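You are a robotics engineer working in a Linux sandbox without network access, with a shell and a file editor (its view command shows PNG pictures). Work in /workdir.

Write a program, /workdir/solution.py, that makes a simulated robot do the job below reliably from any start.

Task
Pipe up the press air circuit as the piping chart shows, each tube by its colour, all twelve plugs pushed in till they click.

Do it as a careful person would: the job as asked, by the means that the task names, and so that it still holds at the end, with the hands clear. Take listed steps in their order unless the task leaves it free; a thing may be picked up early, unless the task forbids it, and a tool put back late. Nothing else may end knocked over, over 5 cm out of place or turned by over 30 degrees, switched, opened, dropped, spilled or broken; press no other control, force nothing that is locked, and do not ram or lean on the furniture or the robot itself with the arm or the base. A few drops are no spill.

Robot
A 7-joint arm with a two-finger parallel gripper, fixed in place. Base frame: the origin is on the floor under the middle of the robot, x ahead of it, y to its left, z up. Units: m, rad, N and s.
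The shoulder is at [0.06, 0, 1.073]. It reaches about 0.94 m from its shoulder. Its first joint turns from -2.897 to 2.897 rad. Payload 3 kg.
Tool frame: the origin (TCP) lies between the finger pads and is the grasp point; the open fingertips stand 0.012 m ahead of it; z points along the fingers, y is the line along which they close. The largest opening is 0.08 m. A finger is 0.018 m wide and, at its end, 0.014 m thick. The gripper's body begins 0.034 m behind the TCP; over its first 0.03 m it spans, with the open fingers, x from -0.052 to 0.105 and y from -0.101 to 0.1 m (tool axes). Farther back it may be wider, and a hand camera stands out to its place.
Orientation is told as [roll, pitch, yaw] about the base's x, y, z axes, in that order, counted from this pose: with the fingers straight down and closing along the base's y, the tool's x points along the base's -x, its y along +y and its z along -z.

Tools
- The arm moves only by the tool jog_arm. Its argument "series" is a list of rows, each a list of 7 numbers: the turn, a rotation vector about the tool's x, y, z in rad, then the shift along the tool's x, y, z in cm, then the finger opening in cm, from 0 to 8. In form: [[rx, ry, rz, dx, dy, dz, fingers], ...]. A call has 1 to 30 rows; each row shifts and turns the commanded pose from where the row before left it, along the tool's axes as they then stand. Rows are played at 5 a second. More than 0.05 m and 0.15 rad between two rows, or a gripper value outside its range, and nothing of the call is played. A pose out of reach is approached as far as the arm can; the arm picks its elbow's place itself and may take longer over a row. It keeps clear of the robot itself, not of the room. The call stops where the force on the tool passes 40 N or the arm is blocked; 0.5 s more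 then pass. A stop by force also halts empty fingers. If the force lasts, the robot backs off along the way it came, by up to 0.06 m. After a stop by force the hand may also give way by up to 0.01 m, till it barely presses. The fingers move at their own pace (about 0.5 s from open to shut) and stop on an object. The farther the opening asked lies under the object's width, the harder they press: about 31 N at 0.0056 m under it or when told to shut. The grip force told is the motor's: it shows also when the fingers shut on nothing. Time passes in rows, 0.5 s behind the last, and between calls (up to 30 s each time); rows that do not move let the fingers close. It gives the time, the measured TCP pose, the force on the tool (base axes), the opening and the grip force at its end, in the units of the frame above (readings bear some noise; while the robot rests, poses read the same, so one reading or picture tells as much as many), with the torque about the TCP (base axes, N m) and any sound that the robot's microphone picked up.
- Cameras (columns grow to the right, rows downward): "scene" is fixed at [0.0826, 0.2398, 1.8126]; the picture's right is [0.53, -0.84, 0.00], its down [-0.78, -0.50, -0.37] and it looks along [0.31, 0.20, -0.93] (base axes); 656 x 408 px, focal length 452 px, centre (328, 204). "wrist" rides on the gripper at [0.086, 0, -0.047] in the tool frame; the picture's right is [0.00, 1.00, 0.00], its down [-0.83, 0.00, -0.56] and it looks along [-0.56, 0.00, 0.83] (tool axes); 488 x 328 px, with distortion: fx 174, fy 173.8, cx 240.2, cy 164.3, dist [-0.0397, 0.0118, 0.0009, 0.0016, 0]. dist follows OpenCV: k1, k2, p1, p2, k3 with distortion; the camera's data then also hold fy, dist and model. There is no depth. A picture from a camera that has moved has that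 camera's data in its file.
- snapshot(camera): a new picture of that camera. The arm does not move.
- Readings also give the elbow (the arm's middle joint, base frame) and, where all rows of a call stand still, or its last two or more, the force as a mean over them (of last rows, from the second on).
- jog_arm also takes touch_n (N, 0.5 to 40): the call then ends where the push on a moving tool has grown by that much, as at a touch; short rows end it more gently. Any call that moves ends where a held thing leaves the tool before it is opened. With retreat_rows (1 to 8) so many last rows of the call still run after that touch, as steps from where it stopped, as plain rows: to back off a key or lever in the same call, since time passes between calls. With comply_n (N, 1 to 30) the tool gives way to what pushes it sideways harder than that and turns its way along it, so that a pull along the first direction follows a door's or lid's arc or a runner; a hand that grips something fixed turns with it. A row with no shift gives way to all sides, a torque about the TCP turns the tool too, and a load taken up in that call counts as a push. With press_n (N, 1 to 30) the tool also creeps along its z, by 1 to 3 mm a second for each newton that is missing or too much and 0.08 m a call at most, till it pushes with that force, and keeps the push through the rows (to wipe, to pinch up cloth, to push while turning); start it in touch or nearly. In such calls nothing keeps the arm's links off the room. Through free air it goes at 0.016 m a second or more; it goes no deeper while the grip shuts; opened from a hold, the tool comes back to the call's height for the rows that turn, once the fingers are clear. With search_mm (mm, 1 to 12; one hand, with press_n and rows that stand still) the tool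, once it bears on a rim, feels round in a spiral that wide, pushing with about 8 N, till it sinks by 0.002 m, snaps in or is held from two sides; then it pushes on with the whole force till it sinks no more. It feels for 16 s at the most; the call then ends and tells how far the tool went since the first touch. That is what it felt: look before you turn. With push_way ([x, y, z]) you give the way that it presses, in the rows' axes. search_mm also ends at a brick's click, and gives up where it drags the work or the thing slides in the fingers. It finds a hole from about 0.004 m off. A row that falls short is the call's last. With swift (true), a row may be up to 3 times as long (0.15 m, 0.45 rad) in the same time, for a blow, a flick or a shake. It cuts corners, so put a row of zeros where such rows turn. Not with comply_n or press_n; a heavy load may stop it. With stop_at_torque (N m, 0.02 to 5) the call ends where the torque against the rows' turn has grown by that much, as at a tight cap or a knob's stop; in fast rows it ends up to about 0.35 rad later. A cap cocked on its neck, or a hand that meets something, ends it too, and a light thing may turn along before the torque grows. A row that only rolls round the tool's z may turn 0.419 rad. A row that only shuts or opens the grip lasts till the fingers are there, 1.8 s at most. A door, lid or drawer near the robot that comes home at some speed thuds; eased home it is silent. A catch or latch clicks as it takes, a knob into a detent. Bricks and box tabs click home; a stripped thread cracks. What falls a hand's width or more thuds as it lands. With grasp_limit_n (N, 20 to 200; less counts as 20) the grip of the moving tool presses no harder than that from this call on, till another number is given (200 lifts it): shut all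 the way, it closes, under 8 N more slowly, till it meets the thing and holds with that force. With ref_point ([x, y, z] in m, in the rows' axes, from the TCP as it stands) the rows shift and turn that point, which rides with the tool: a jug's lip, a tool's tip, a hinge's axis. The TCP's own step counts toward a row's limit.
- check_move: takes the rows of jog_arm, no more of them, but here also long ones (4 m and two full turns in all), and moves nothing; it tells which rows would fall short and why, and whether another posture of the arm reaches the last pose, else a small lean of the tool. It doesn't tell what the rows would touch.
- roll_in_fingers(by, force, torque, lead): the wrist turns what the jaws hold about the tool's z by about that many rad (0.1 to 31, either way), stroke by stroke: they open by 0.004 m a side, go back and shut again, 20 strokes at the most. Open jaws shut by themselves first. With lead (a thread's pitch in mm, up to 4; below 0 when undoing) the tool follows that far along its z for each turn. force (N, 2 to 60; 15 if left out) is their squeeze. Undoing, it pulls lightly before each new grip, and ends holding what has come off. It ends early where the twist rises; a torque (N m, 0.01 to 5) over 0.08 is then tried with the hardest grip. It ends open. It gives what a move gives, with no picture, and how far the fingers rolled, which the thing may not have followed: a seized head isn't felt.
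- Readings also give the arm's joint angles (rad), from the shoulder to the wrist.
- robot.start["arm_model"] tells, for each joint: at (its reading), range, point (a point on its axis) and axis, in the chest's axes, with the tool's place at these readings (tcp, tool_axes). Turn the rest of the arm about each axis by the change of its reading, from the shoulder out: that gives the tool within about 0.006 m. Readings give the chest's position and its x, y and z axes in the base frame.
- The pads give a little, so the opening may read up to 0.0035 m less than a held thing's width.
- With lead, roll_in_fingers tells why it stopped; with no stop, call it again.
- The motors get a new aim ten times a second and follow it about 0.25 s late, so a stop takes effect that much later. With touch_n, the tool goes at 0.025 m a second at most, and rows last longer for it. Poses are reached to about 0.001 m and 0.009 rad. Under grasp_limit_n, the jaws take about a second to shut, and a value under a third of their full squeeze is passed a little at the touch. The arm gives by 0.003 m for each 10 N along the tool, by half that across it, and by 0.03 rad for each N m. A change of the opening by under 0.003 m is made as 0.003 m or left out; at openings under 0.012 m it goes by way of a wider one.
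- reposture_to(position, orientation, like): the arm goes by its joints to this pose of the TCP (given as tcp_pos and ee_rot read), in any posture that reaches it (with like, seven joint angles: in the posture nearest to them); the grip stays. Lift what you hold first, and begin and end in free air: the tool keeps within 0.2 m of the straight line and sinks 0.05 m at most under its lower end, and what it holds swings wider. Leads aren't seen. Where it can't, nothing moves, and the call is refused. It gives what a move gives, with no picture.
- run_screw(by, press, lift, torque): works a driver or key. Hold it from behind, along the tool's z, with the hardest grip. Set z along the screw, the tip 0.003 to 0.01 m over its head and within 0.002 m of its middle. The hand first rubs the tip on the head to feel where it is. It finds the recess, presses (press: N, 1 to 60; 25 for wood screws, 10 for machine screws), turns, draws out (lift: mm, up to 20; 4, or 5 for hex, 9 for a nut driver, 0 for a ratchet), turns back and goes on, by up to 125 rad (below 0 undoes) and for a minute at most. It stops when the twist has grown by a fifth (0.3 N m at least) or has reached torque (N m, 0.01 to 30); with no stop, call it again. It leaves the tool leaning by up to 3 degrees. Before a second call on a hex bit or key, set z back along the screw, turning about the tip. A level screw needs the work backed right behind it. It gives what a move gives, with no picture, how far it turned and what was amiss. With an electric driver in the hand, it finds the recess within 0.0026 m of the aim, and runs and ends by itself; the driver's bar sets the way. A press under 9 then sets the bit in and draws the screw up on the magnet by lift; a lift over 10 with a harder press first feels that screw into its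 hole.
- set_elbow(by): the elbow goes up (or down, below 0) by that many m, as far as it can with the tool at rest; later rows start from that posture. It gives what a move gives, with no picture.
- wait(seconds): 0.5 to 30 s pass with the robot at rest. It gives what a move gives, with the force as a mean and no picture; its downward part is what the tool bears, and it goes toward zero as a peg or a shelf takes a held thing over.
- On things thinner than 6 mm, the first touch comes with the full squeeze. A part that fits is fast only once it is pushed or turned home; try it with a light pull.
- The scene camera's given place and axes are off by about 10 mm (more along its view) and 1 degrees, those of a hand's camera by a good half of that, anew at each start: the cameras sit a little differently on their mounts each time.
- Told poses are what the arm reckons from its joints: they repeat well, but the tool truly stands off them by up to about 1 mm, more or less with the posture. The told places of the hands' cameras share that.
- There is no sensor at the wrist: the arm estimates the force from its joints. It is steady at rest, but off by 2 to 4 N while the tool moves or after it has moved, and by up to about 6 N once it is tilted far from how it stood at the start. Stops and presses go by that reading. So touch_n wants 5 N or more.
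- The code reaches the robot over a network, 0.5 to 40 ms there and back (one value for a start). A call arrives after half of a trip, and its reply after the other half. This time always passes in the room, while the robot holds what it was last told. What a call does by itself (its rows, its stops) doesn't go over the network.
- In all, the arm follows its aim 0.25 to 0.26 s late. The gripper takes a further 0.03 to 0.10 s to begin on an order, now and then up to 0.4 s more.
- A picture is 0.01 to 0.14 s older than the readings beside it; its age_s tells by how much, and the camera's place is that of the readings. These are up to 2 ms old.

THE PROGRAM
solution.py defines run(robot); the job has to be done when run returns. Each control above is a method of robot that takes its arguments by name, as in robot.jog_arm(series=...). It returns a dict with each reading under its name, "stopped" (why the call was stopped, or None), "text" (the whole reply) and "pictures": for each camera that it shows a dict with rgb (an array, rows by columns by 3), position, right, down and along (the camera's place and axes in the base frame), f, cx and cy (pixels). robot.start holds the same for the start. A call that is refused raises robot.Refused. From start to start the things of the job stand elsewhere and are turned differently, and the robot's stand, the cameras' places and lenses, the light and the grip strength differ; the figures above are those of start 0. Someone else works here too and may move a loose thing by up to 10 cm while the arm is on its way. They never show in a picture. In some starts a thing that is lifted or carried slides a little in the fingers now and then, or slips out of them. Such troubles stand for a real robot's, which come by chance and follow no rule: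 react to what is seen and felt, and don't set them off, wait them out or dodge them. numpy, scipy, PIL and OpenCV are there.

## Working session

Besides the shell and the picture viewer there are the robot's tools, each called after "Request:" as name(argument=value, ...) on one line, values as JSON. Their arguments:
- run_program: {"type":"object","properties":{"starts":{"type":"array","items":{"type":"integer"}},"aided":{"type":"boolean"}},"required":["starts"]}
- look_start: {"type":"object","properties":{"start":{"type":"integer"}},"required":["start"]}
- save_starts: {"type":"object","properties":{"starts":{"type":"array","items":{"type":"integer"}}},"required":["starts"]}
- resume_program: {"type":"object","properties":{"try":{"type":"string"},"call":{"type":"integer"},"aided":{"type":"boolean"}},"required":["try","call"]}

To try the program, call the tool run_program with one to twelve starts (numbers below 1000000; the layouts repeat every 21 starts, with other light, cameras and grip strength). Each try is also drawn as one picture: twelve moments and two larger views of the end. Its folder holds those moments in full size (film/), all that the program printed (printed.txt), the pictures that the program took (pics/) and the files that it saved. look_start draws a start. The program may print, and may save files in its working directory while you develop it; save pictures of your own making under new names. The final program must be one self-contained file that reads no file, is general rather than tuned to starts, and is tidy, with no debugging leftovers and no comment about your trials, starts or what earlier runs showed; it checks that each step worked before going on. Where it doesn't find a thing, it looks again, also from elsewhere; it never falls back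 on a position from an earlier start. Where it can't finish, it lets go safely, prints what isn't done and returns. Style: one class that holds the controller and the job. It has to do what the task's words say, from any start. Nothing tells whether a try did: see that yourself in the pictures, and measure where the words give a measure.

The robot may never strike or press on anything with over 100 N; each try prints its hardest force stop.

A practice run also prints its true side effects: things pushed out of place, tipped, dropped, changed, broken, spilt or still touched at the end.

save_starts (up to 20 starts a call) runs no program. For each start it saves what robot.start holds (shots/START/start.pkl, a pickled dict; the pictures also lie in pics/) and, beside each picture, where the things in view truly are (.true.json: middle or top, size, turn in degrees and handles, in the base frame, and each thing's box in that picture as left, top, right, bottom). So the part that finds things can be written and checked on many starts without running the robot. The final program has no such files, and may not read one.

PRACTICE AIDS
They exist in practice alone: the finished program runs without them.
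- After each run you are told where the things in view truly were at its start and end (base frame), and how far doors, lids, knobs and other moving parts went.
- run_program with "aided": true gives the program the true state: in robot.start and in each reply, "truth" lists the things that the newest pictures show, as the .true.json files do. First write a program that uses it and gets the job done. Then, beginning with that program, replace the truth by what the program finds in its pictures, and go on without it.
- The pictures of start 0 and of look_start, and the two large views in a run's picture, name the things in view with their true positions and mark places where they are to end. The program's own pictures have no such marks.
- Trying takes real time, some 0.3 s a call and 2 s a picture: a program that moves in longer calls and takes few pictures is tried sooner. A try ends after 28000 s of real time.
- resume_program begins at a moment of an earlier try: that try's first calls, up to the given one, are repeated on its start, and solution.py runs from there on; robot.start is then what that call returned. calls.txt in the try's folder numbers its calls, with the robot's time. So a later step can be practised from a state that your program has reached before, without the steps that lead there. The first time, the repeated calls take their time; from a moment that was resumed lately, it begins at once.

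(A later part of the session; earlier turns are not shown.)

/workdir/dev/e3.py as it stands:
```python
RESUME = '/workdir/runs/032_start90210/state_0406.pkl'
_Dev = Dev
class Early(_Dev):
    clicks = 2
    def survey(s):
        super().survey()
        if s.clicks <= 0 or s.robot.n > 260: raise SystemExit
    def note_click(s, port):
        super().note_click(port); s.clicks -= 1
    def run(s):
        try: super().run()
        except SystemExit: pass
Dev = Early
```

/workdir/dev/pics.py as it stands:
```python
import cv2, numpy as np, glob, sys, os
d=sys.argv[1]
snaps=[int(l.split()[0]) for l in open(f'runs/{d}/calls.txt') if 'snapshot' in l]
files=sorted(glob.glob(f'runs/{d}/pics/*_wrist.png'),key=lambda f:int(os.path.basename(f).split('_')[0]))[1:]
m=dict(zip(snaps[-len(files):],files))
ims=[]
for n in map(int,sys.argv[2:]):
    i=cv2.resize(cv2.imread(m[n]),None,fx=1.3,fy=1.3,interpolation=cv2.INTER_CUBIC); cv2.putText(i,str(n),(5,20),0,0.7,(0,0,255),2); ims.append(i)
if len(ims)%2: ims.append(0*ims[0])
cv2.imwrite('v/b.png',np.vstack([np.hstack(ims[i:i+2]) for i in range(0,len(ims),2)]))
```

Request:
run_program(starts=[341454,353641,42006,647654,791992,895260,217970,513778,750452,345260,859362,642922])

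```text
start 341454: the program ran to its end; ended at 777 s after 528 calls; force stops 0; side effects: none; picture: runs/037_start341454/film.png
truly, at the start (base frame, m): yellow air tube middle [0.175, 0.536, 0.744]; yellow plug middle [0.072, 0.65, 0.747], turned -139.0 degrees; yellow plug middle [0.277, 0.421, 0.747], turned 42.0 degrees; blue air tube middle [0.344, 0.578, 0.745]; blue plug middle [0.2, 0.633, 0.747], turned -110.0 degrees; blue plug middle [0.485, 0.52, 0.747], turned 54.0 degrees; red air tube middle [0.422, 0.57, 0.744]; red plug middle [0.336, 0.697, 0.747], turned -147.0 degrees; red plug middle [0.508, 0.443, 0.747], turned 35.0 degrees; green air tube middle [0.546, 0.171, 0.744]; green plug middle [0.447, 0.288, 0.747], turned 44.0 degrees; green plug middle [0.64, 0.05, 0.747], turned -146.0 degrees; black air tube middle [0.697, 0.287, 0.744]; black plug middle [0.607, 0.41, 0.747], turned 37.0 degrees; black plug middle [0.788, 0.163, 0.747], turned -145.0 degrees; white air tube middle [0.496, 0.286, 0.744]
truly, at the end (base frame, m): yellow air tube middle [0.339, 0.64, 0.769]; yellow plug middle [0.442, 0.648, 0.776], turned 130.0 degrees; yellow plug middle [0.354, 0.736, 0.775], turned 144.0 degrees; blue air tube middle [0.433, 0.542, 0.768]; blue plug middle [0.523, 0.567, 0.776], turned 127.0 degrees; blue plug middle [0.467, 0.622, 0.776], turned 135.0 degrees; red air tube middle [0.308, 0.676, 0.766]; red plug middle [0.311, 0.778, 0.775], turned -33.0 degrees; red plug middle [0.417, 0.674, 0.776], turned -122.0 degrees; green air tube middle [0.647, 0.346, 0.773]; green plug middle [0.763, 0.326, 0.776], turned 134.0 degrees; green plug middle [0.633, 0.457, 0.776], turned 133.0 degrees; black air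 tube middle [0.629, 0.346, 0.767]; black plug middle [0.659, 0.432, 0.776], turned -42.0 degrees; black plug middle [0.721, 0.368, 0.776], turned -84.0 degrees; white air tube middle [0.519, 0.456, 0.769]
drawing the red tube away from the blocks
black plug clicked into tray cylinder IN
laying the black tube where its plugs are free
laying the black tube where its plugs are free
laying the black tube where its plugs are free
blue plug clicked into manifold RAM
laying the blue tube where its plugs are free
blue plug clicked into ram valve P
red plug clicked into ram valve A
red plug clicked into ram cylinder DOWN
yellow plug clicked into ram valve B
yellow plug clicked into ram cylinder UP
white plug clicked into tray valve P
white plug clicked into manifold TRAY
black plug clicked into tray valve B
green plug clicked into tray cylinder OUT
green plug clicked into tray valve A
all twelve plugs are home

start 353641: the program ran to its end; ended at 625 s after 441 calls; force stops 0; side effects: none; picture: runs/037_start353641/film.png
truly, at the start (base frame, m): yellow air tube middle [0.482, 0.428, 0.744]; yellow plug middle [0.52, 0.577, 0.747], turned 165.0 degrees; yellow plug middle [0.444, 0.279, 0.747], turned -14.0 degrees; blue air tube middle [0.409, 0.323, 0.744]; blue plug middle [0.439, 0.474, 0.747], turned -11.0 degrees; blue plug middle [0.379, 0.173, 0.747], turned 168.0 degrees; red air tube middle [0.507, 0.264, 0.744]; red plug middle [0.553, 0.41, 0.747], turned 162.0 degrees; red plug middle [0.46, 0.118, 0.747], turned -17.0 degrees; green air tube middle [0.402, -0.135, 0.744]; green plug middle [0.394, 0.019, 0.747], turned 3.0 degrees; green plug middle [0.409, -0.288, 0.747], turned -178.0 degrees; black air tube middle [0.567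, -0.214, 0.744]; black plug middle [0.553, -0.061, 0.747], turned 7.0 degrees; black plug middle [0.576, -0.367, 0.747], turned -179.0 degrees; white air tube middle [0.583, -0.067, 0.747]
truly, at the end (base frame, m): yellow air tube middle [0.592, 0.312, 0.772]; yellow plug middle [0.67, 0.245, 0.776], turned 91.0 degrees; yellow plug middle [0.671, 0.37, 0.776], turned 90.0 degrees; blue air tube middle [0.59, 0.176, 0.772]; blue plug middle [0.671, 0.131, 0.776], turned 88.0 degrees; blue plug middle [0.671, 0.209, 0.777], turned 77.0 degrees; red air tube middle [0.595, 0.36, 0.769]; red plug middle [0.67, 0.281, 0.776], turned 85.0 degrees; red plug middle [0.671, 0.43, 0.776], turned 85.0 degrees; green air tube middle [0.602, -0.114, 0.772]; green plug middle [0.67, -0.025, 0.776], turned -89.0 degrees; green plug middle [0.671, -0.21, 0.776], turned 171.0 degrees; black air tube middle [0.59, -0.1, 0.766]; black plug middle [0.67, -0.061, 0.776], turned -86.0 degrees; black plug middle [0.671, -0.15, 0.776], turned -139.0 degrees; white air tube middle [0.588, 0.055, 0.77]
white plug clicked into tray valve P
white plug clicked into manifold TRAY
black plug clicked into tray cylinder IN
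black plug clicked into tray valve B
green plug clicked into tray cylinder OUT
green plug clicked into tray valve A
blue plug clicked into manifold RAM
blue plug clicked into ram valve P
red plug clicked into ram valve A
red plug clicked into ram cylinder DOWN
yellow plug clicked into ram valve B
yellow plug clicked into ram cylinder UP
all twelve plugs are home

start 42006: the program ran to its end; ended at 722 s after 507 calls; force stops 1, the hardest at 40 N; side effects: none; picture: runs/037_start42006/film.png
truly, at the start (base frame, m): yellow air tube middle [0.071, 0.604, 0.744]; yellow plug middle [-0.011, 0.734, 0.747], turned -149.0 degrees; yellow plug middle [0.153, 0.474, 0.747], turned 33.0 degrees; blue air tube middle [0.269, 0.534, 0.744]; blue plug middle [0.144, 0.623, 0.747], turned 55.0 degrees; blue plug middle [0.394, 0.445, 0.747], turned -126.0 degrees; red air tube middle [0.171, 0.569, 0.744]; red plug middle [0.08, 0.692, 0.747], turned -144.0 degrees; red plug middle [0.263, 0.446, 0.747], turned 37.0 degrees; green air tube middle [0.308, 0.249, 0.744]; green plug middle [0.212, 0.368, 0.747], turned 42.0 degrees; green plug middle [0.404, 0.129, 0.747], turned -144.0 degrees; black air tube middle [0.423, 0.276, 0.748]; black plug middle [0.269, 0.272, 0.752], turned -82.0 degrees; black plug middle [0.576, 0.274, 0.747], turned 88.0 degrees; white air tube middle [0.408, 0.275, 0.745]
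truly, at the end (base frame, m): yellow air tube middle [0.233, 0.604, 0.771]; yellow plug middle [0.336, 0.612, 0.776], turned 105.0 degrees; yellow plug middle [0.248, 0.7, 0.776], turned 135.0 degrees; blue air tube middle [0.328, 0.504, 0.77]; blue plug middle [0.362, 0.586, 0.776], turned -45.0 degrees; blue plug middle [0.417, 0.532, 0.776], turned -45.0 degrees; red air tube middle [0.202, 0.641, 0.768]; red plug middle [0.31, 0.637, 0.776], turned 47.0 degrees; red plug middle [0.206, 0.743, 0.776], turned 143.0 degrees; green air tube middle [0.541, 0.309, 0.776]; green plug middle [0.658, 0.291, 0.776], turned 130.0 degrees; green plug middle [0.527, 0.421, 0.776], turned 135.0 degrees; black air tube middle [0.531, 0.304, 0.769]; black plug middle [0.552, 0.396, 0.776], turned -48.0 degrees; black plug middle [0.616, 0.333, 0.776], turned -43.0 degrees; white air tube middle [0.419, 0.413, 0.774]
red plug clicked into ram valve A
red plug clicked into ram cylinder DOWN
laying the blue tube where its plugs are free
yellow plug clicked into ram valve B
yellow plug clicked into ram cylinder UP
white plug clicked into tray valve P
laying the white tube where its plugs are free
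white plug clicked into manifold TRAY
blue plug clicked into manifold RAM
blue plug clicked into ram valve P
black plug clicked into tray cylinder IN
laying the black tube where its plugs are free
the fingers missed the black plug; looking again
black plug clicked into tray valve B
green plug clicked into tray cylinder OUT
green plug clicked into tray valve A
all twelve plugs are home

start 647654: the program ran to its end; ended at 663 s after 470 calls; force stops 0; side effects: none; picture: runs/037_start647654/film.png
truly, at the start (base frame, m): yellow air tube middle [0.207, 0.617, 0.744]; yellow plug middle [0.332, 0.528, 0.747], turned 55.0 degrees; blue air tube middle [0.294, 0.465, 0.744]; blue plug middle [0.155, 0.531, 0.747], turned 65.0 degrees; blue plug middle [0.432, 0.399, 0.747], turned -116.0 degrees; red air tube middle [0.344, 0.541, 0.744]; red plug middle [0.229, 0.643, 0.747], turned -132.0 degrees; red plug middle [0.46, 0.441, 0.747], turned 49.0 degrees; green air tube middle [0.528, 0.164, 0.744]; green plug middle [0.425, 0.278, 0.747], turned 42.0 degrees; green plug middle [0.631, 0.05, 0.747], turned -139.0 degrees; black air tube middle [0.576, 0.226, 0.744]; black plug middle [0.489, 0.352, 0.747], turned 35.0 degrees; black plug middle [0.664, 0.1, 0.747], turned -146.0 degrees; white air tube middle [0.636, 0.245, 0.744]; white plug middle [0.533, 0.359, 0.747], turned 43.0 degrees
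truly, at the end (base frame, m): yellow air tube middle [0.375, 0.604, 0.771]; yellow plug middle [0.478, 0.612, 0.776], turned 109.0 degrees; yellow plug middle [0.39, 0.701, 0.776], turned 136.0 degrees; blue air tube middle [0.469, 0.505, 0.768]; blue plug middle [0.503, 0.587, 0.776], turned -41.0 degrees; blue plug middle [0.558, 0.531, 0.776], turned -124.0 degrees; red air tube middle [0.343, 0.64, 0.768]; red plug middle [0.347, 0.743, 0.776], turned -48.0 degrees; red plug middle [0.452, 0.637, 0.776], turned -139.0 degrees; green air tube middle [0.682, 0.31, 0.772]; green plug middle [0.799, 0.29, 0.776], turned -43.0 degrees; green plug middle [0.669, 0.421, 0.776], turned 149.0 degrees; black air tube middle [0.665, 0.311, 0.766]; black plug middle [0.693, 0.395, 0.776], turned -38.0 degrees; black plug middle [0.758, 0.333, 0.776], turned 153.0 degrees; white air tube middle [0.554, 0.421, 0.77]
white plug clicked into tray valve P
white plug clicked into manifold TRAY
red plug clicked into ram valve A
laying the red tube where its plugs are free
red plug clicked into ram cylinder DOWN
yellow plug clicked into ram valve B
laying the yellow tube where its plugs are free
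yellow plug clicked into ram cylinder UP
black plug clicked into tray cylinder IN
black plug clicked into tray valve B
blue plug clicked into manifold RAM
blue plug clicked into ram valve P
green plug clicked into tray cylinder OUT
green plug clicked into tray valve A
all twelve plugs are home

start 791992: the program ran to its end; ended at 578 s after 405 calls; force stops 0; side effects: red tube a on the floor; red tube b on the floor; white tube a on the floor; white tube b on the floor; picture: runs/037_start791992/film.png
truly, at the start (base frame, m): yellow air tube middle [0.216, 0.65, 0.744]; yellow plug middle [0.113, 0.763, 0.747], turned -139.0 degrees; yellow plug middle [0.32, 0.537, 0.747], turned 43.0 degrees; blue air tube middle [0.301, 0.525, 0.744]; blue plug middle [0.202, 0.643, 0.747], turned 40.0 degrees; blue plug middle [0.399, 0.407, 0.747], turned -141.0 degrees; red air tube middle [0.423, 0.596, 0.744]; red plug middle [0.325, 0.715, 0.747], turned -141.0 degrees; red plug middle [0.521, 0.479, 0.747], turned 40.0 degrees; green air tube middle [0.484, 0.203, 0.744]; green plug middle [0.378, 0.314, 0.747], turned 44.0 degrees; green plug middle [0.589, 0.091, 0.747], turned -138.0 degrees; black air tube middle [0.696, 0.196, 0.744]; black plug middle [0.561, 0.269, 0.747], turned 62.0 degrees; black plug middle [0.831, 0.122, 0.747], turned -119.0 degrees; white air tube middle [0.605, 0.409, 0.744]
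truly, at the end (base frame, m): yellow air tube middle [0.375, 0.604, 0.767]; yellow plug middle [0.478, 0.612, 0.776], turned 108.0 degrees; yellow plug middle [0.389, 0.701, 0.775], turned 148.0 degrees; blue air tube middle [0.469, 0.505, 0.77]; blue plug middle [0.503, 0.587, 0.776], turned -51.0 degrees; blue plug middle [0.558, 0.531, 0.776], turned -120.0 degrees; red air tube middle [0.212, 0.214, 0.005]; red plug middle [0.354, 0.154, 0.008], turned -162.0 degrees; green air tube middle [0.683, 0.31, 0.772]; green plug middle [0.799, 0.291, 0.776], turned -37.0 degrees; green plug middle [0.668, 0.421, 0.775], turned 160.0 degrees; black air tube middle [0.665, 0.31, 0.766]; black plug middle [0.694, 0.396, 0.776], turned -39.0 degrees; black plug middle [0.757, 0.332, 0.776], turned -120.0 degrees; white air tube middle [0.502, 0.067, 0.005]
drawing the red tube away from the blocks
black plug clicked into tray cylinder IN
black plug clicked into tray valve B
blue plug clicked into manifold RAM
blue plug clicked into ram valve P
laying the red tube where its plugs are free
yellow plug clicked into ram valve B
yellow plug clicked into ram cylinder UP
laying the white tube where its plugs are free
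green plug clicked into tray cylinder OUT
green plug clicked into tray valve A
not done: no plug has clicked into ram cylinder DOWN, ram valve A, manifold TRAY, tray valve P

start 895260: the program ran to its end; ended at 675 s after 473 calls; force stops 0; side effects: none; picture: runs/037_start895260/film.png
truly, at the start (base frame, m): yellow air tube middle [0.16, 0.549, 0.744]; yellow plug middle [0.022, 0.615, 0.747], turned -117.0 degrees; yellow plug middle [0.299, 0.483, 0.747], turned 65.0 degrees; blue air tube middle [0.336, 0.547, 0.747]; blue plug middle [0.303, 0.697, 0.747], turned -164.0 degrees; blue plug middle [0.377, 0.399, 0.747], turned 15.0 degrees; red air tube middle [0.28, 0.651, 0.744]; red plug middle [0.138, 0.708, 0.747], turned -112.0 degrees; red plug middle [0.42, 0.587, 0.747], turned 64.0 degrees; green air tube middle [0.67, 0.128, 0.744]; green plug middle [0.591, 0.26, 0.747], turned 32.0 degrees; green plug middle [0.747, -0.005, 0.747], turned -152.0 degrees; black air tube middle [0.455, 0.233, 0.744]; black plug middle [0.382, 0.369, 0.747], turned 29.0 degrees; black plug middle [0.523, 0.096, 0.747], turned -156.0 degrees; white air tube middle [0.524, 0.17, 0.747]
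truly, at the end (base frame, m): yellow air tube middle [0.34, 0.569, 0.771]; yellow plug middle [0.443, 0.577, 0.776], turned -45.0 degrees; yellow plug middle [0.354, 0.665, 0.776], turned 165.0 degrees; blue air tube middle [0.441, 0.464, 0.773]; blue plug middle [0.468, 0.551, 0.776], turned 135.0 degrees; blue plug middle [0.523, 0.496, 0.776], turned 135.0 degrees; red air tube middle [0.308, 0.605, 0.769]; red plug middle [0.417, 0.603, 0.776], turned 115.0 degrees; red plug middle [0.312, 0.707, 0.776], turned 128.0 degrees; green air tube middle [0.648, 0.274, 0.768]; green plug middle [0.764, 0.255, 0.776], turned 123.0 degrees; green plug middle [0.634, 0.386, 0.776], turned 141.0 degrees; black air tube middle [0.63, 0.275, 0.771]; black plug middle [0.659, 0.361, 0.776], turned -49.0 degrees; black plug middle [0.722, 0.298, 0.776], turned -94.0 degrees; white air tube middle [0.519, 0.384, 0.771]
red plug clicked into ram valve A
red plug clicked into ram cylinder DOWN
blue plug clicked into manifold RAM
blue plug clicked into ram valve P
yellow plug clicked into ram valve B
yellow plug clicked into ram cylinder UP
green plug clicked into tray cylinder OUT
laying the green tube where its plugs are free
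laying the green tube where its plugs are free
green plug clicked into tray valve A
white plug clicked into tray valve P
white plug clicked into manifold TRAY
black plug clicked into tray cylinder IN
black plug clicked into tray valve B
all twelve plugs are home

start 217970: the program ran to its end; ended at 760 s after 523 calls; force stops 0; side effects: none; picture: runs/037_start217970/film.png
truly, at the start (base frame, m): yellow air tube middle [0.217, 0.524, 0.744]; yellow plug middle [0.109, 0.634, 0.747], turned -137.0 degrees; yellow plug middle [0.325, 0.415, 0.747], turned 45.0 degrees; blue air tube middle [0.274, 0.685, 0.744]; blue plug middle [0.17, 0.798, 0.747], turned 46.0 degrees; blue plug middle [0.378, 0.572, 0.747], turned -139.0 degrees; red air tube middle [0.278, 0.603, 0.744]; red plug middle [0.206, 0.739, 0.747], turned 31.0 degrees; red plug middle [0.342, 0.464, 0.747], turned -157.0 degrees; green air tube middle [0.521, 0.341, 0.744]; green plug middle [0.417, 0.454, 0.747], turned 43.0 degrees; green plug middle [0.625, 0.228, 0.747], turned -138.0 degrees; black air tube middle [0.516, 0.229, 0.744]; black plug middle [0.402, 0.332, 0.747], turned 48.0 degrees; black plug middle [0.63, 0.126, 0.747], turned -133.0 degrees; white air tube middle [0.643, 0.283, 0.744]
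truly, at the end (base frame, m): yellow air tube middle [0.34, 0.64, 0.77]; yellow plug middle [0.354, 0.736, 0.776], turned -45.0 degrees; yellow plug middle [0.443, 0.648, 0.776], turned -115.0 degrees; blue air tube middle [0.441, 0.533, 0.774]; blue plug middle [0.523, 0.567, 0.776], turned 139.0 degrees; blue plug middle [0.468, 0.622, 0.776], turned 133.0 degrees; red air tube middle [0.308, 0.676, 0.768]; red plug middle [0.417, 0.673, 0.776], turned 108.0 degrees; red plug middle [0.312, 0.778, 0.776], turned 137.0 degrees; green air tube middle [0.647, 0.345, 0.773]; green plug middle [0.764, 0.326, 0.776], turned -33.0 degrees; green plug middle [0.633, 0.456, 0.776], turned 136.0 degrees; black air tube middle [0.63, 0.346, 0.767]; black plug middle [0.659, 0.432, 0.776], turned -43.0 degrees; black plug middle [0.722, 0.368, 0.776], turned -98.0 degrees; white air tube middle [0.519, 0.455, 0.768]
drawing the blue tube away from the blocks
blue plug clicked into manifold RAM
laying the blue tube where its plugs are free
blue plug clicked into ram valve P
white plug clicked into tray valve P
laying the white tube where its plugs are free
white plug clicked into manifold TRAY
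red plug clicked into ram valve A
laying the red tube where its plugs are free
laying the red tube where its plugs are free
red plug clicked into ram cylinder DOWN
yellow plug clicked into ram valve B
yellow plug clicked into ram cylinder UP
black plug clicked into tray cylinder IN
black plug clicked into tray valve B
green plug clicked into tray cylinder OUT
green plug clicked into tray valve A
all twelve plugs are home

start 513778: the program ran to its end; ended at 658 s after 452 calls; force stops 0; side effects: none; picture: runs/037_start513778/film.png
truly, at the start (base frame, m): yellow air tube middle [0.179, 0.497, 0.744]; yellow plug middle [0.097, 0.627, 0.747], turned -150.0 degrees; yellow plug middle [0.262, 0.368, 0.747], turned 36.0 degrees; blue air tube middle [0.332, 0.356, 0.744]; blue plug middle [0.228, 0.469, 0.747], turned 45.0 degrees; blue plug middle [0.431, 0.239, 0.747], turned -143.0 degrees; red air tube middle [0.289, 0.409, 0.747]; red plug middle [0.234, 0.552, 0.747], turned 19.0 degrees; red plug middle [0.338, 0.263, 0.747], turned -160.0 degrees; green air tube middle [0.662, 0.037, 0.744]; green plug middle [0.597, 0.176, 0.747], turned 25.0 degrees; green plug middle [0.727, -0.102, 0.747], turned -156.0 degrees; black air tube middle [0.514, 0.313, 0.746]; black plug middle [0.4, 0.414, 0.747], turned -133.0 degrees; black plug middle [0.636, 0.219, 0.747], turned 41.0 degrees; white air tube middle [0.63, 0.21, 0.744]
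truly, at the end (base frame, m): yellow air tube middle [0.339, 0.498, 0.773]; yellow plug middle [0.442, 0.506, 0.776], turned -91.0 degrees; yellow plug middle [0.354, 0.595, 0.776], turned 136.0 degrees; blue air tube middle [0.434, 0.399, 0.77]; blue plug middle [0.523, 0.425, 0.776], turned 148.0 degrees; blue plug middle [0.468, 0.481, 0.776], turned 135.0 degrees; red air tube middle [0.313, 0.529, 0.771]; red plug middle [0.416, 0.531, 0.776], turned -47.0 degrees; red plug middle [0.311, 0.637, 0.776], turned -44.0 degrees; green air tube middle [0.648, 0.204, 0.773]; green plug middle [0.633, 0.315, 0.776], turned -41.0 degrees; green plug middle [0.764, 0.185, 0.776], turned -49.0 degrees; black air tube middle [0.63, 0.205, 0.767]; black plug middle [0.722, 0.227, 0.776], turned 130.0 degrees; black plug middle [0.658, 0.29, 0.776], turned 136.0 degrees; white air tube middle [0.519, 0.314, 0.77]
drawing the black tube away from the blocks
drawing the white tube away from the blocks
black plug clicked into tray cylinder IN
black plug clicked into tray valve B
green plug clicked into tray cylinder OUT
green plug clicked into tray valve A
red plug clicked into ram valve A
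red plug clicked into ram cylinder DOWN
white plug clicked into tray valve P
white plug clicked into manifold TRAY
yellow plug clicked into ram valve B
yellow plug clicked into ram cylinder UP
blue plug clicked into manifold RAM
blue plug clicked into ram valve P
all twelve plugs are home

start 750452: the program ran to its end; ended at 711 s after 495 calls; force stops 0; side effects: none; picture: runs/037_start750452/film.png
truly, at the start (base frame, m): yellow air tube middle [0.102, 0.657, 0.744]; yellow plug middle [-0.026, 0.742, 0.747], turned -125.0 degrees; yellow plug middle [0.23, 0.573, 0.747], turned 57.0 degrees; blue air tube middle [0.122, 0.548, 0.744]; blue plug middle [0.018, 0.661, 0.747], turned 43.0 degrees; blue plug middle [0.226, 0.435, 0.747], turned -138.0 degrees; red air tube middle [0.161, 0.68, 0.744]; red plug middle [0.039, 0.773, 0.747], turned -128.0 degrees; red plug middle [0.283, 0.587, 0.747], turned 53.0 degrees; green air tube middle [0.341, 0.238, 0.744]; green plug middle [0.237, 0.352, 0.747], turned 43.0 degrees; green plug middle [0.444, 0.125, 0.747], turned -139.0 degrees; black air tube middle [0.584, 0.226, 0.744]; black plug middle [0.462, 0.32, 0.747], turned 53.0 degrees; black plug middle [0.705, 0.132, 0.747], turned -129.0 degrees; white air tube middle [0.451, 0.27, 0.744]
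truly, at the end (base frame, m): yellow air tube middle [0.234, 0.605, 0.772]; yellow plug middle [0.337, 0.613, 0.776], turned 136.0 degrees; yellow plug middle [0.248, 0.701, 0.776], turned 128.0 degrees; blue air tube middle [0.328, 0.506, 0.77]; blue plug middle [0.417, 0.531, 0.776], turned 140.0 degrees; blue plug middle [0.362, 0.587, 0.776], turned 135.0 degrees; red air tube middle [0.202, 0.64, 0.769]; red plug middle [0.31, 0.637, 0.776], turned 127.0 degrees; red plug middle [0.206, 0.743, 0.776], turned 134.0 degrees; green air tube middle [0.541, 0.31, 0.772]; green plug middle [0.658, 0.291, 0.776], turned -51.0 degrees; green plug middle [0.527, 0.421, 0.775], turned -100.0 degrees; black air tube middle [0.524, 0.312, 0.767]; black plug middle [0.616, 0.332, 0.776], turned -34.0 degrees; black plug middle [0.553, 0.396, 0.776], turned 136.0 degrees; white air tube middle [0.413, 0.42, 0.768]
red plug clicked into ram valve A
red plug clicked into ram cylinder DOWN
yellow plug clicked into ram valve B
yellow plug clicked into ram cylinder UP
black plug clicked into tray cylinder IN
laying the black tube where its plugs are free
black plug clicked into tray valve B
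blue plug clicked into manifold RAM
blue plug clicked into ram valve P
white plug clicked into tray valve P
laying the white tube where its plugs are free
white plug clicked into manifold TRAY
green plug clicked into tray cylinder OUT
green plug clicked into tray valve A
all twelve plugs are home

start 345260: the program ran to its end; ended at 953 s after 631 calls; force stops 0; side effects: none; picture: runs/037_start345260/film.png
truly, at the start (base frame, m): yellow air tube middle [0.397, 0.256, 0.744]; yellow plug middle [0.412, 0.408, 0.747], turned 173.0 degrees; yellow plug middle [0.382, 0.103, 0.747], turned -5.0 degrees; blue air tube middle [0.589, 0.362, 0.744]; blue plug middle [0.533, 0.505, 0.747], turned 22.0 degrees; blue plug middle [0.645, 0.219, 0.747], turned -160.0 degrees; red air tube middle [0.627, 0.215, 0.747]; red plug middle [0.632, 0.368, 0.747], turned 178.0 degrees; red plug middle [0.634, 0.061, 0.747], turned 3.0 degrees; green air tube middle [0.422, -0.234, 0.744]; green plug middle [0.425, -0.081, 0.747], turned -1.0 degrees; green plug middle [0.419, -0.388, 0.747], turned 178.0 degrees; black air tube middle [0.542, -0.202, 0.744]; black plug middle [0.48, -0.062, 0.747], turned 24.0 degrees; black plug middle [0.603, -0.343, 0.747], turned -157.0 degrees; white air tube middle [0.589, -0.101, 0.744]
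truly, at the end (base frame, m): yellow air tube middle [0.592, 0.212, 0.772]; yellow plug middle [0.67, 0.145, 0.776], turned 86.0 degrees; yellow plug middle [0.671, 0.27, 0.776], turned 91.0 degrees; blue air tube middle [0.59, 0.076, 0.769]; blue plug middle [0.671, 0.031, 0.776], turned 89.0 degrees; blue plug middle [0.671, 0.109, 0.776], turned 91.0 degrees; red air tube middle [0.596, 0.254, 0.771]; red plug middle [0.671, 0.33, 0.776], turned 91.0 degrees; red plug middle [0.671, 0.181, 0.776], turned 88.0 degrees; green air tube middle [0.602, -0.214, 0.77]; green plug middle [0.671, -0.126, 0.776], turned -84.0 degrees; green plug middle [0.67, -0.309, 0.776], turned -135.0 degrees; black air tube middle [0.59, -0.201, 0.769]; black plug middle [0.67, -0.25, 0.776], turned -77.0 degrees; black plug middle [0.671, -0.161, 0.776], turned 102.0 degrees; white air tube middle [0.588, -0.045, 0.768]
drawing the red tube away from the blocks
the fingers did not get down behind the tube; looking again
drawing the red tube away from the blocks
black plug clicked into tray cylinder IN
laying the black tube where its plugs are free
laying the black tube where its plugs are free
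laying the black tube where its plugs are free
laying the white tube where its plugs are free
red plug clicked into ram valve A
red plug clicked into ram cylinder DOWN
blue plug clicked into manifold RAM
laying the blue tube where its plugs are free
laying the blue tube where its plugs are free
laying the blue tube where its plugs are free
white plug clicked into tray valve P
white plug clicked into manifold TRAY
blue plug clicked into ram valve P
green plug clicked into tray cylinder OUT
green plug clicked into tray valve A
black plug clicked into tray valve B
yellow plug clicked into ram valve B
yellow plug clicked into ram cylinder UP
all twelve plugs are home

start 859362: the program ran to its end; ended at 652 s after 461 calls; force stops 0; side effects: none; picture: runs/037_start859362/film.png
truly, at the start (base frame, m): yellow air tube middle [0.209, 0.638, 0.744]; yellow plug middle [0.092, 0.739, 0.747], turned -133.0 degrees; yellow plug middle [0.325, 0.538, 0.747], turned 51.0 degrees; blue air tube middle [0.338, 0.566, 0.744]; blue plug middle [0.294, 0.712, 0.747], turned 12.0 degrees; blue plug middle [0.401, 0.426, 0.747], turned -152.0 degrees; red air tube middle [0.357, 0.598, 0.746]; red plug middle [0.214, 0.654, 0.747], turned -111.0 degrees; red plug middle [0.501, 0.546, 0.747], turned 67.0 degrees; green air tube middle [0.549, 0.363, 0.744]; green plug middle [0.464, 0.491, 0.747], turned 34.0 degrees; green plug middle [0.638, 0.239, 0.747], turned -144.0 degrees; black air tube middle [0.632, 0.224, 0.744]; black plug middle [0.515, 0.324, 0.747], turned 50.0 degrees; black plug middle [0.749, 0.124, 0.747], turned -132.0 degrees; white air tube middle [0.694, 0.283, 0.744]
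truly, at the end (base frame, m): yellow air tube middle [0.339, 0.639, 0.77]; yellow plug middle [0.442, 0.647, 0.776], turned 129.0 degrees; yellow plug middle [0.354, 0.735, 0.776], turned 135.0 degrees; blue air tube middle [0.434, 0.541, 0.768]; blue plug middle [0.468, 0.623, 0.776], turned -42.0 degrees; blue plug middle [0.524, 0.567, 0.776], turned -168.0 degrees; red air tube middle [0.314, 0.67, 0.775]; red plug middle [0.417, 0.673, 0.776], turned 136.0 degrees; red plug middle [0.312, 0.779, 0.776], turned 135.0 degrees; green air tube middle [0.652, 0.34, 0.774]; green plug middle [0.634, 0.456, 0.776], turned 143.0 degrees; green plug middle [0.764, 0.326, 0.776], turned 124.0 degrees; black air tube middle [0.629, 0.346, 0.768]; black plug middle [0.659, 0.431, 0.776], turned -44.0 degrees; black plug middle [0.722, 0.368, 0.776], turned -172.0 degrees; white air tube middle [0.519, 0.455, 0.766]
white plug clicked into tray valve P
white plug clicked into manifold TRAY
laying the green tube where its plugs are free
black plug clicked into tray cylinder IN
laying the black tube where its plugs are free
black plug clicked into tray valve B
yellow plug clicked into ram valve B
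yellow plug clicked into ram cylinder UP
blue plug clicked into manifold RAM
blue plug clicked into ram valve P
red plug clicked into ram valve A
red plug clicked into ram cylinder DOWN
green plug clicked into tray cylinder OUT
green plug clicked into tray valve A
all twelve plugs are home

start 642922: the program ran to its end; ended at 813 s after 541 calls; force stops 0; side effects: none; picture: runs/037_start642922/film.png
truly, at the start (base frame, m): yellow air tube middle [0.187, 0.353, 0.744]; yellow plug middle [0.062, 0.442, 0.747], turned -127.0 degrees; yellow plug middle [0.312, 0.263, 0.747], turned 55.0 degrees; blue air tube middle [0.167, 0.628, 0.744]; blue plug middle [0.084, 0.757, 0.747], turned 33.0 degrees; blue plug middle [0.249, 0.498, 0.747], turned -148.0 degrees; red air tube middle [0.302, 0.434, 0.744]; red plug middle [0.166, 0.506, 0.747], turned -119.0 degrees; red plug middle [0.438, 0.363, 0.747], turned 63.0 degrees; green air tube middle [0.458, 0.052, 0.744]; green plug middle [0.362, 0.173, 0.747], turned 39.0 degrees; green plug middle [0.553, -0.068, 0.747], turned -143.0 degrees; black air tube middle [0.603, 0.138, 0.744]; black plug middle [0.486, 0.239, 0.747], turned 50.0 degrees; black plug middle [0.719, 0.038, 0.747], turned -132.0 degrees; white air tube middle [0.553, 0.251, 0.744]
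truly, at the end (base frame, m): yellow air tube middle [0.269, 0.498, 0.772]; yellow plug middle [0.372, 0.506, 0.776], turned 103.0 degrees; yellow plug middle [0.283, 0.594, 0.776], turned 127.0 degrees; blue air tube middle [0.364, 0.4, 0.771]; blue plug middle [0.453, 0.425, 0.776], turned -46.0 degrees; blue plug middle [0.397, 0.481, 0.776], turned -33.0 degrees; red air tube middle [0.237, 0.534, 0.768]; red plug middle [0.346, 0.532, 0.776], turned 105.0 degrees; red plug middle [0.24, 0.636, 0.776], turned 137.0 degrees; green air tube middle [0.577, 0.203, 0.773]; green plug middle [0.693, 0.184, 0.776], turned 131.0 degrees; green plug middle [0.563, 0.315, 0.776], turned 140.0 degrees; black air tube middle [0.559, 0.205, 0.767]; black plug middle [0.651, 0.226, 0.776], turned 30.0 degrees; black plug middle [0.587, 0.289, 0.776], turned 137.0 degrees; white air tube middle [0.448, 0.315, 0.771]
drawing the blue tube away from the blocks
drawing the white tube away from the blocks
blue plug clicked into manifold RAM
blue plug clicked into ram valve P
red plug clicked into ram valve A
laying the red tube where its plugs are free
red plug clicked into ram cylinder DOWN
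yellow plug clicked into ram valve B
yellow plug clicked into ram cylinder UP
white plug clicked into tray valve P
white plug clicked into manifold TRAY
black plug clicked into tray cylinder IN
laying the black tube where its plugs are free
laying the black tube where its plugs are free
laying the black tube where its plugs are free
black plug clicked into tray valve B
green plug clicked into tray cylinder OUT
green plug clicked into tray valve A
all twelve plugs are home
```

```bash
cd /workdir && ls runs/037_start791992 runs/037_start791992/film; grep -n "" runs/037_start791992/calls.txt | cut -c1-150 | sed -n 185,235p
```

```text
runs/037_start791992:
calls.txt
film
film.png
pics
printed.txt
solution.py

runs/037_start791992/film:
00_0s.png
01_27s.png
02_52s.png
03_83s.png
04_104s.png
05_137s.png
06_179s.png
07_229s.png
08_286s.png
09_378s.png
10_469s.png
11_578s.png
185:185 274.2 s jog_arm
186:186 274.3 s snapshot
187:187 276.8 s jog_arm
188:188 276.8 s snapshot
189:189 283.0 s jog_arm
190:190 283.0 s snapshot
191:191 284.5 s jog_arm
192:192 284.5 s snapshot
193:193 286.4 s jog_arm
194:194 288.7 s jog_arm
195:195 290.1 s jog_arm
196:196 296.6 s jog_arm
197:197 300.5 s jog_arm
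198:198 302.1 s jog_arm
199:199 303.2 s jog_arm
200:200 303.9 s jog_arm
201:201 305.4 s jog_arm
202:202 306.6 s jog_arm
203:203 307.3 s jog_arm
204:204 308.0 s jog_arm
205:205 308.7 s jog_arm
206:206 309.5 s jog_arm
207:207 310.2 s jog_arm
208:208 310.9 s jog_arm
209:209 311.6 s jog_arm
210:210 313.6 s jog_arm
211:211 314.3 s jog_arm
212:212 315.0 s jog_arm
213:213 316.4 s jog_arm
214:214 317.6 s jog_arm
215:215 320.1 s jog_arm
216:216 320.1 s snapshot
217:217 322.5 s jog_arm
218:218 322.5 s snapshot
219:219 325.0 s jog_arm
220:220 325.1 s snapshot
221:221 327.6 s jog_arm
222:222 327.6 s snapshot
223:223 334.3 s jog_arm
224:224 334.3 s snapshot
225:225 335.6 s jog_arm
226:226 335.6 s snapshot
227:227 337.6 s jog_arm
228:228 340.1 s jog_arm
229:229 341.4 s jog_arm
230:230 346.8 s jog_arm
231:231 348.3 s jog_arm
232:232 349.4 s jog_arm
233:233 350.1 s jog_arm
234:234 351.7 s jog_arm
235:235 352.8 s jog_arm
```

View /workdir/runs/037_start791992/film.png

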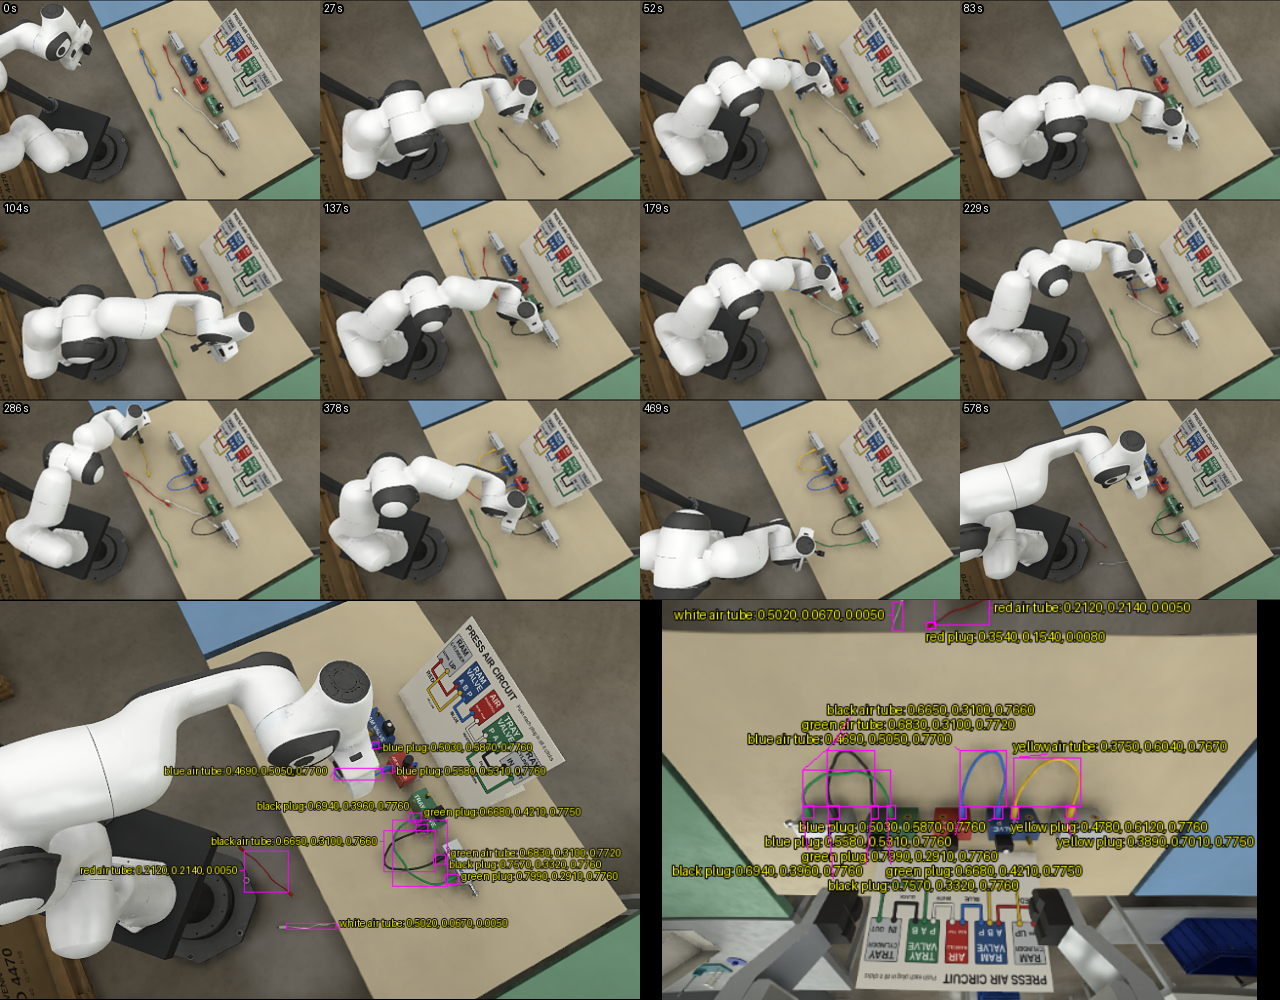

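```bash
cd /workdir && grep snapshot runs/037_start791992/calls.txt | awk '{printf "%s(%s) ", $1,$2}'; echo; sed -n 250,290p runs/037_start791992/calls.txt | tr '\n' ';'
```

```text
2(3.2) 3(3.4) 5(5.9) 7(8.3) 9(11.8) 11(14.4) 13(16.5) 15(18.7) 17(20.8) 19(23.4) 21(26.9) 23(29.3) 25(33.1) 27(36.8) 29(39.3) 31(41.9) 38(59.6) 40(62.1) 42(64.7) 44(69.4) 46(70.9) 69(102.3) 71(104.2) 73(106.8) 75(109.3) 77(115.9) 79(117.2) 101(146.0) 103(148.6) 105(151.1) 107(156.6) 109(157.9) 133(189.9) 135(192.5) 137(195.0) 139(197.6) 141(204.2) 143(205.5) 166(239.0) 168(241.6) 170(244.1) 172(249.4) 174(250.8) 184(271.7) 186(274.3) 188(276.8) 190(283.0) 192(284.5) 216(320.1) 218(322.5) 220(325.1) 222(327.6) 224(334.3) 226(335.6) 251(367.9) 253(370.4) 255(373.0) 257(377.6) 259(379.1) 271(404.2) 273(406.7) 275(409.3) 277(414.6) 279(415.9) 304(455.2) 306(457.2) 308(459.8) 310(462.3) 312(468.9) 314(470.2) 336(499.2) 338(501.7) 340(504.3) 342(507.1) 344(509.1) 346(510.8) 348(512.8) 350(514.8) 352(516.8) 354(519.3) 356(522.0) 358(524.7) 360(526.7) 362(528.5) 364(530.4) 366(532.4) 368(534.4) 370(537.0) 372(539.5) 374(542.2) 376(544.2) 378(546.0) 380(548.0) 382(550.0) 384(551.9) 386(554.5) 388(557.0) 390(559.8) 392(561.8) 394(563.6) 396(565.6) 398(567.6) 400(569.5) 402(572.1) 404(574.6) 
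250 367.9 s jog_arm;251 367.9 s snapshot;252 370.4 s jog_arm;253 370.4 s snapshot;254 373.0 s jog_arm;255 373.0 s snapshot;256 377.6 s jog_arm;257 377.6 s snapshot;258 379.1 s jog_arm;259 379.1 s snapshot;260 380.6 s jog_arm;261 383.0 s jog_arm;262 384.3 s jog_arm;263 386.6 s jog_arm;264 390.0 s jog_arm;265 392.5 s jog_arm;266 393.8 s jog_arm;267 394.9 s jog_arm;268 398.5 s jog_arm;269 401.0 s reposture_to;270 404.2 s jog_arm;271 404.2 s snapshot;272 406.7 s jog_arm;273 406.7 s snapshot;274 409.3 s jog_arm;275 409.3 s snapshot;276 414.6 s jog_arm;277 414.6 s snapshot;278 415.9 s jog_arm;279 415.9 s snapshot;280 417.9 s jog_arm;281 420.4 s jog_arm;282 421.8 s jog_arm;283 428.3 s jog_arm;284 432.4 s jog_arm;285 434.0 s jog_arm;286 435.1 s jog_arm;287 435.8 s jog_arm;288 437.3 s jog_arm;289 438.5 s jog_arm;290 439.2 s jog_arm;
```

```bash
cd /workdir && python dev/pics.py 037_start791992 251 253 255 257 259 271 273 275
```

```text
(no output)
```

View /workdir/v/b.png

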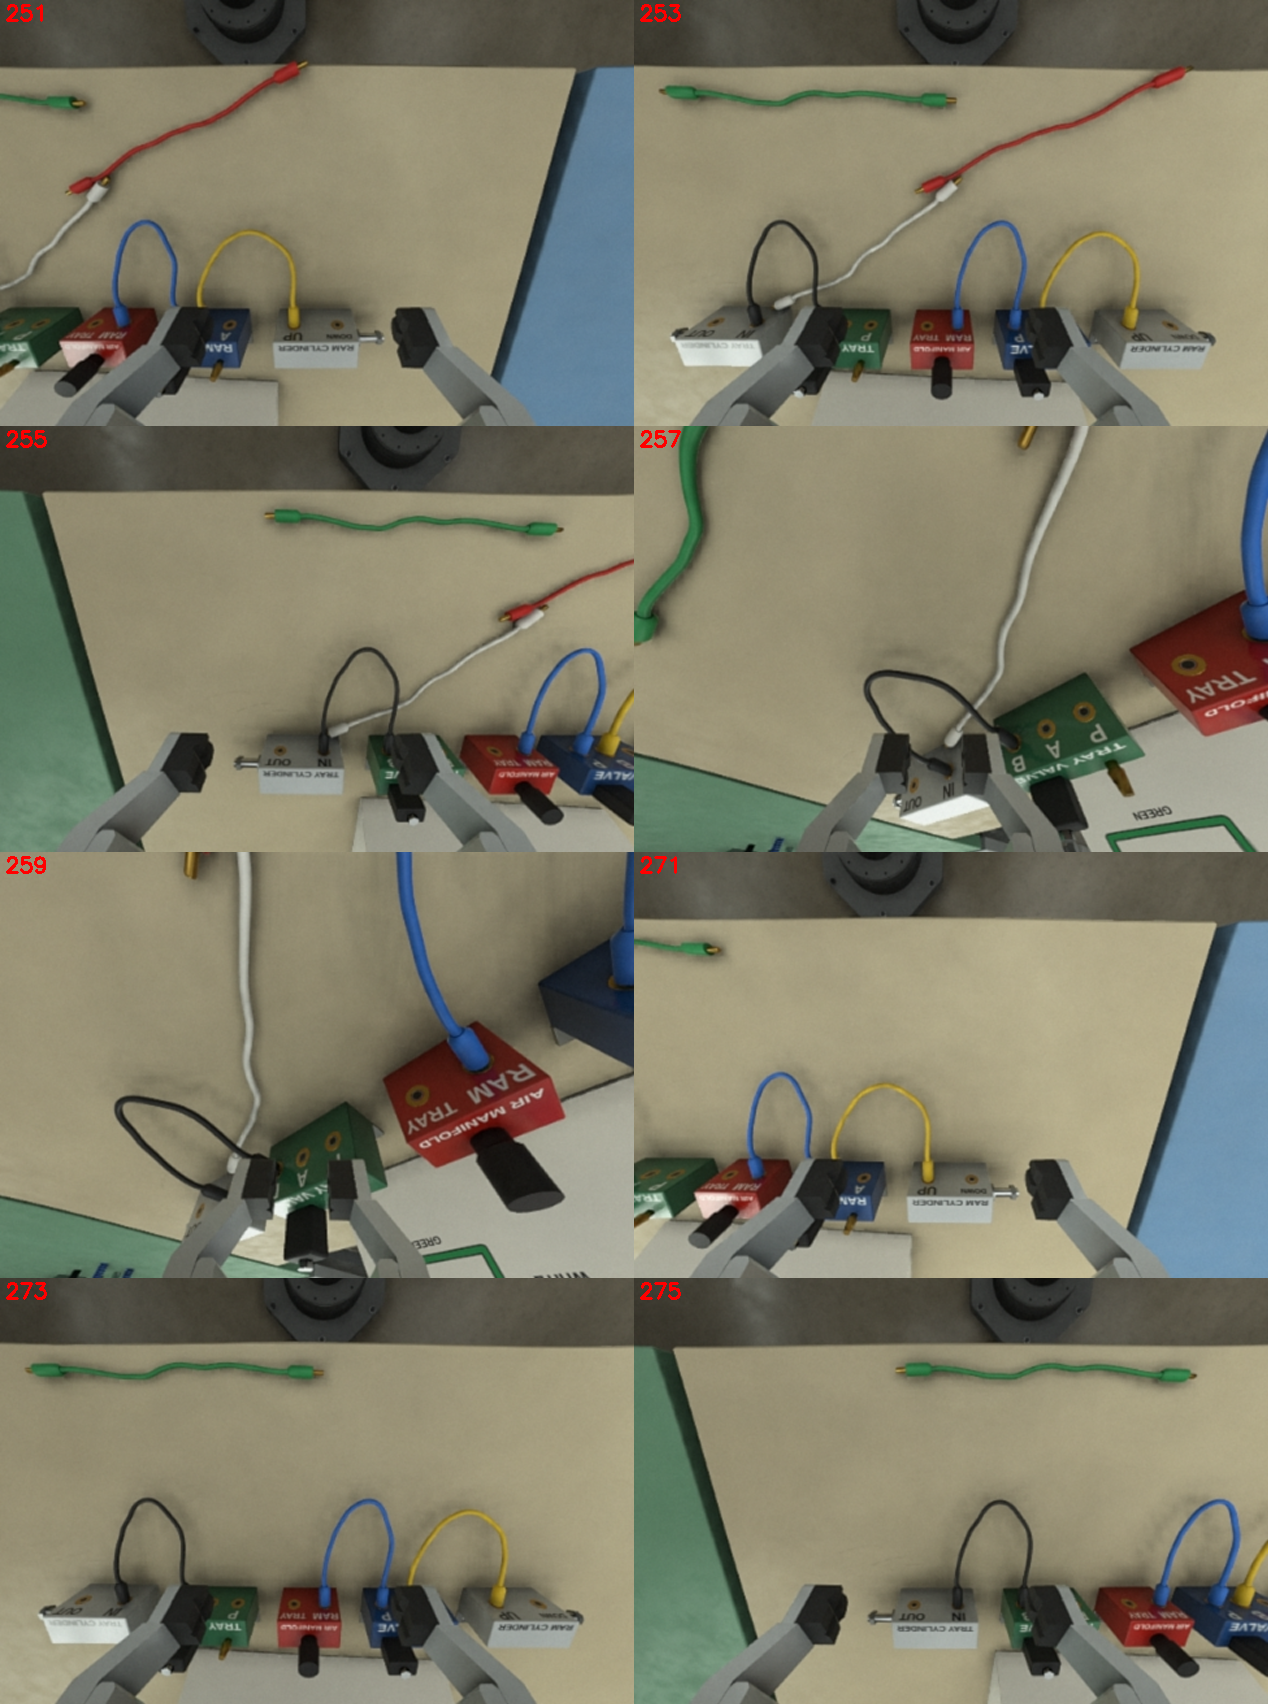

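```bash
cd /workdir && python dev/pics.py 037_start791992 29 40 168 172 174 186; cat dev/res.sh; cat mk.sh; sed -n 120,200p dev/tail.py
```

```text
#!/bin/bash
# usage: res.sh RUN CALL NCLICKS
cd /workdir
cat > dev/e3.py <<F
RESUME = '/workdir/runs/$1/state_$(printf %04d $2).pkl'
_Dev = Dev
class Early(_Dev):
    clicks = ${3:-1}
    def survey(s):
        super().survey()
        if s.clicks <= 0 or s.robot.n > 260: raise SystemExit
    def note_click(s, port):
        super().note_click(port); s.clicks -= 1
    def run(s):
        try: super().run()
        except SystemExit: pass
Dev = Early
F
ls runs/$1/state_$(printf %04d $2).pkl && ./mk.sh dev/e3.py
#!/bin/bash
cd /workdir && cat main.py dev/tail.py $1 > solution.py && python -c "import ast;ast.parse(open('solution.py').read())"
_pg = port_gap
def port_gap(view, port, colour, edge):
    g = _pg(view, port, colour, edge); log('GAP', port, colour, round(g * 1000, 1)); return g
SNAP = False
RESUME = None
def run(robot):
    spy = Spy(robot); _R[0] = spy
    job = Dev(spy)
    if RESUME:
        vars(job).update(pickle.load(open(RESUME, 'rb'))); job.find_row = job.study_chart = lambda: True; job.aim = job.pose()
    t0 = time.process_time()
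    try: job.run()
    except Exception: log(traceback.format_exc()); builtins.print(traceback.format_exc()[-600:])
    odd = [x for x in _SAID if 'clicked into' not in x]
    builtins.print(f'seated {len(job.seated)} calls {spy.n} t {spy.t:.0f} cpu {time.process_time()-t0:.0f}', '|'.join(odd)[:700])
```

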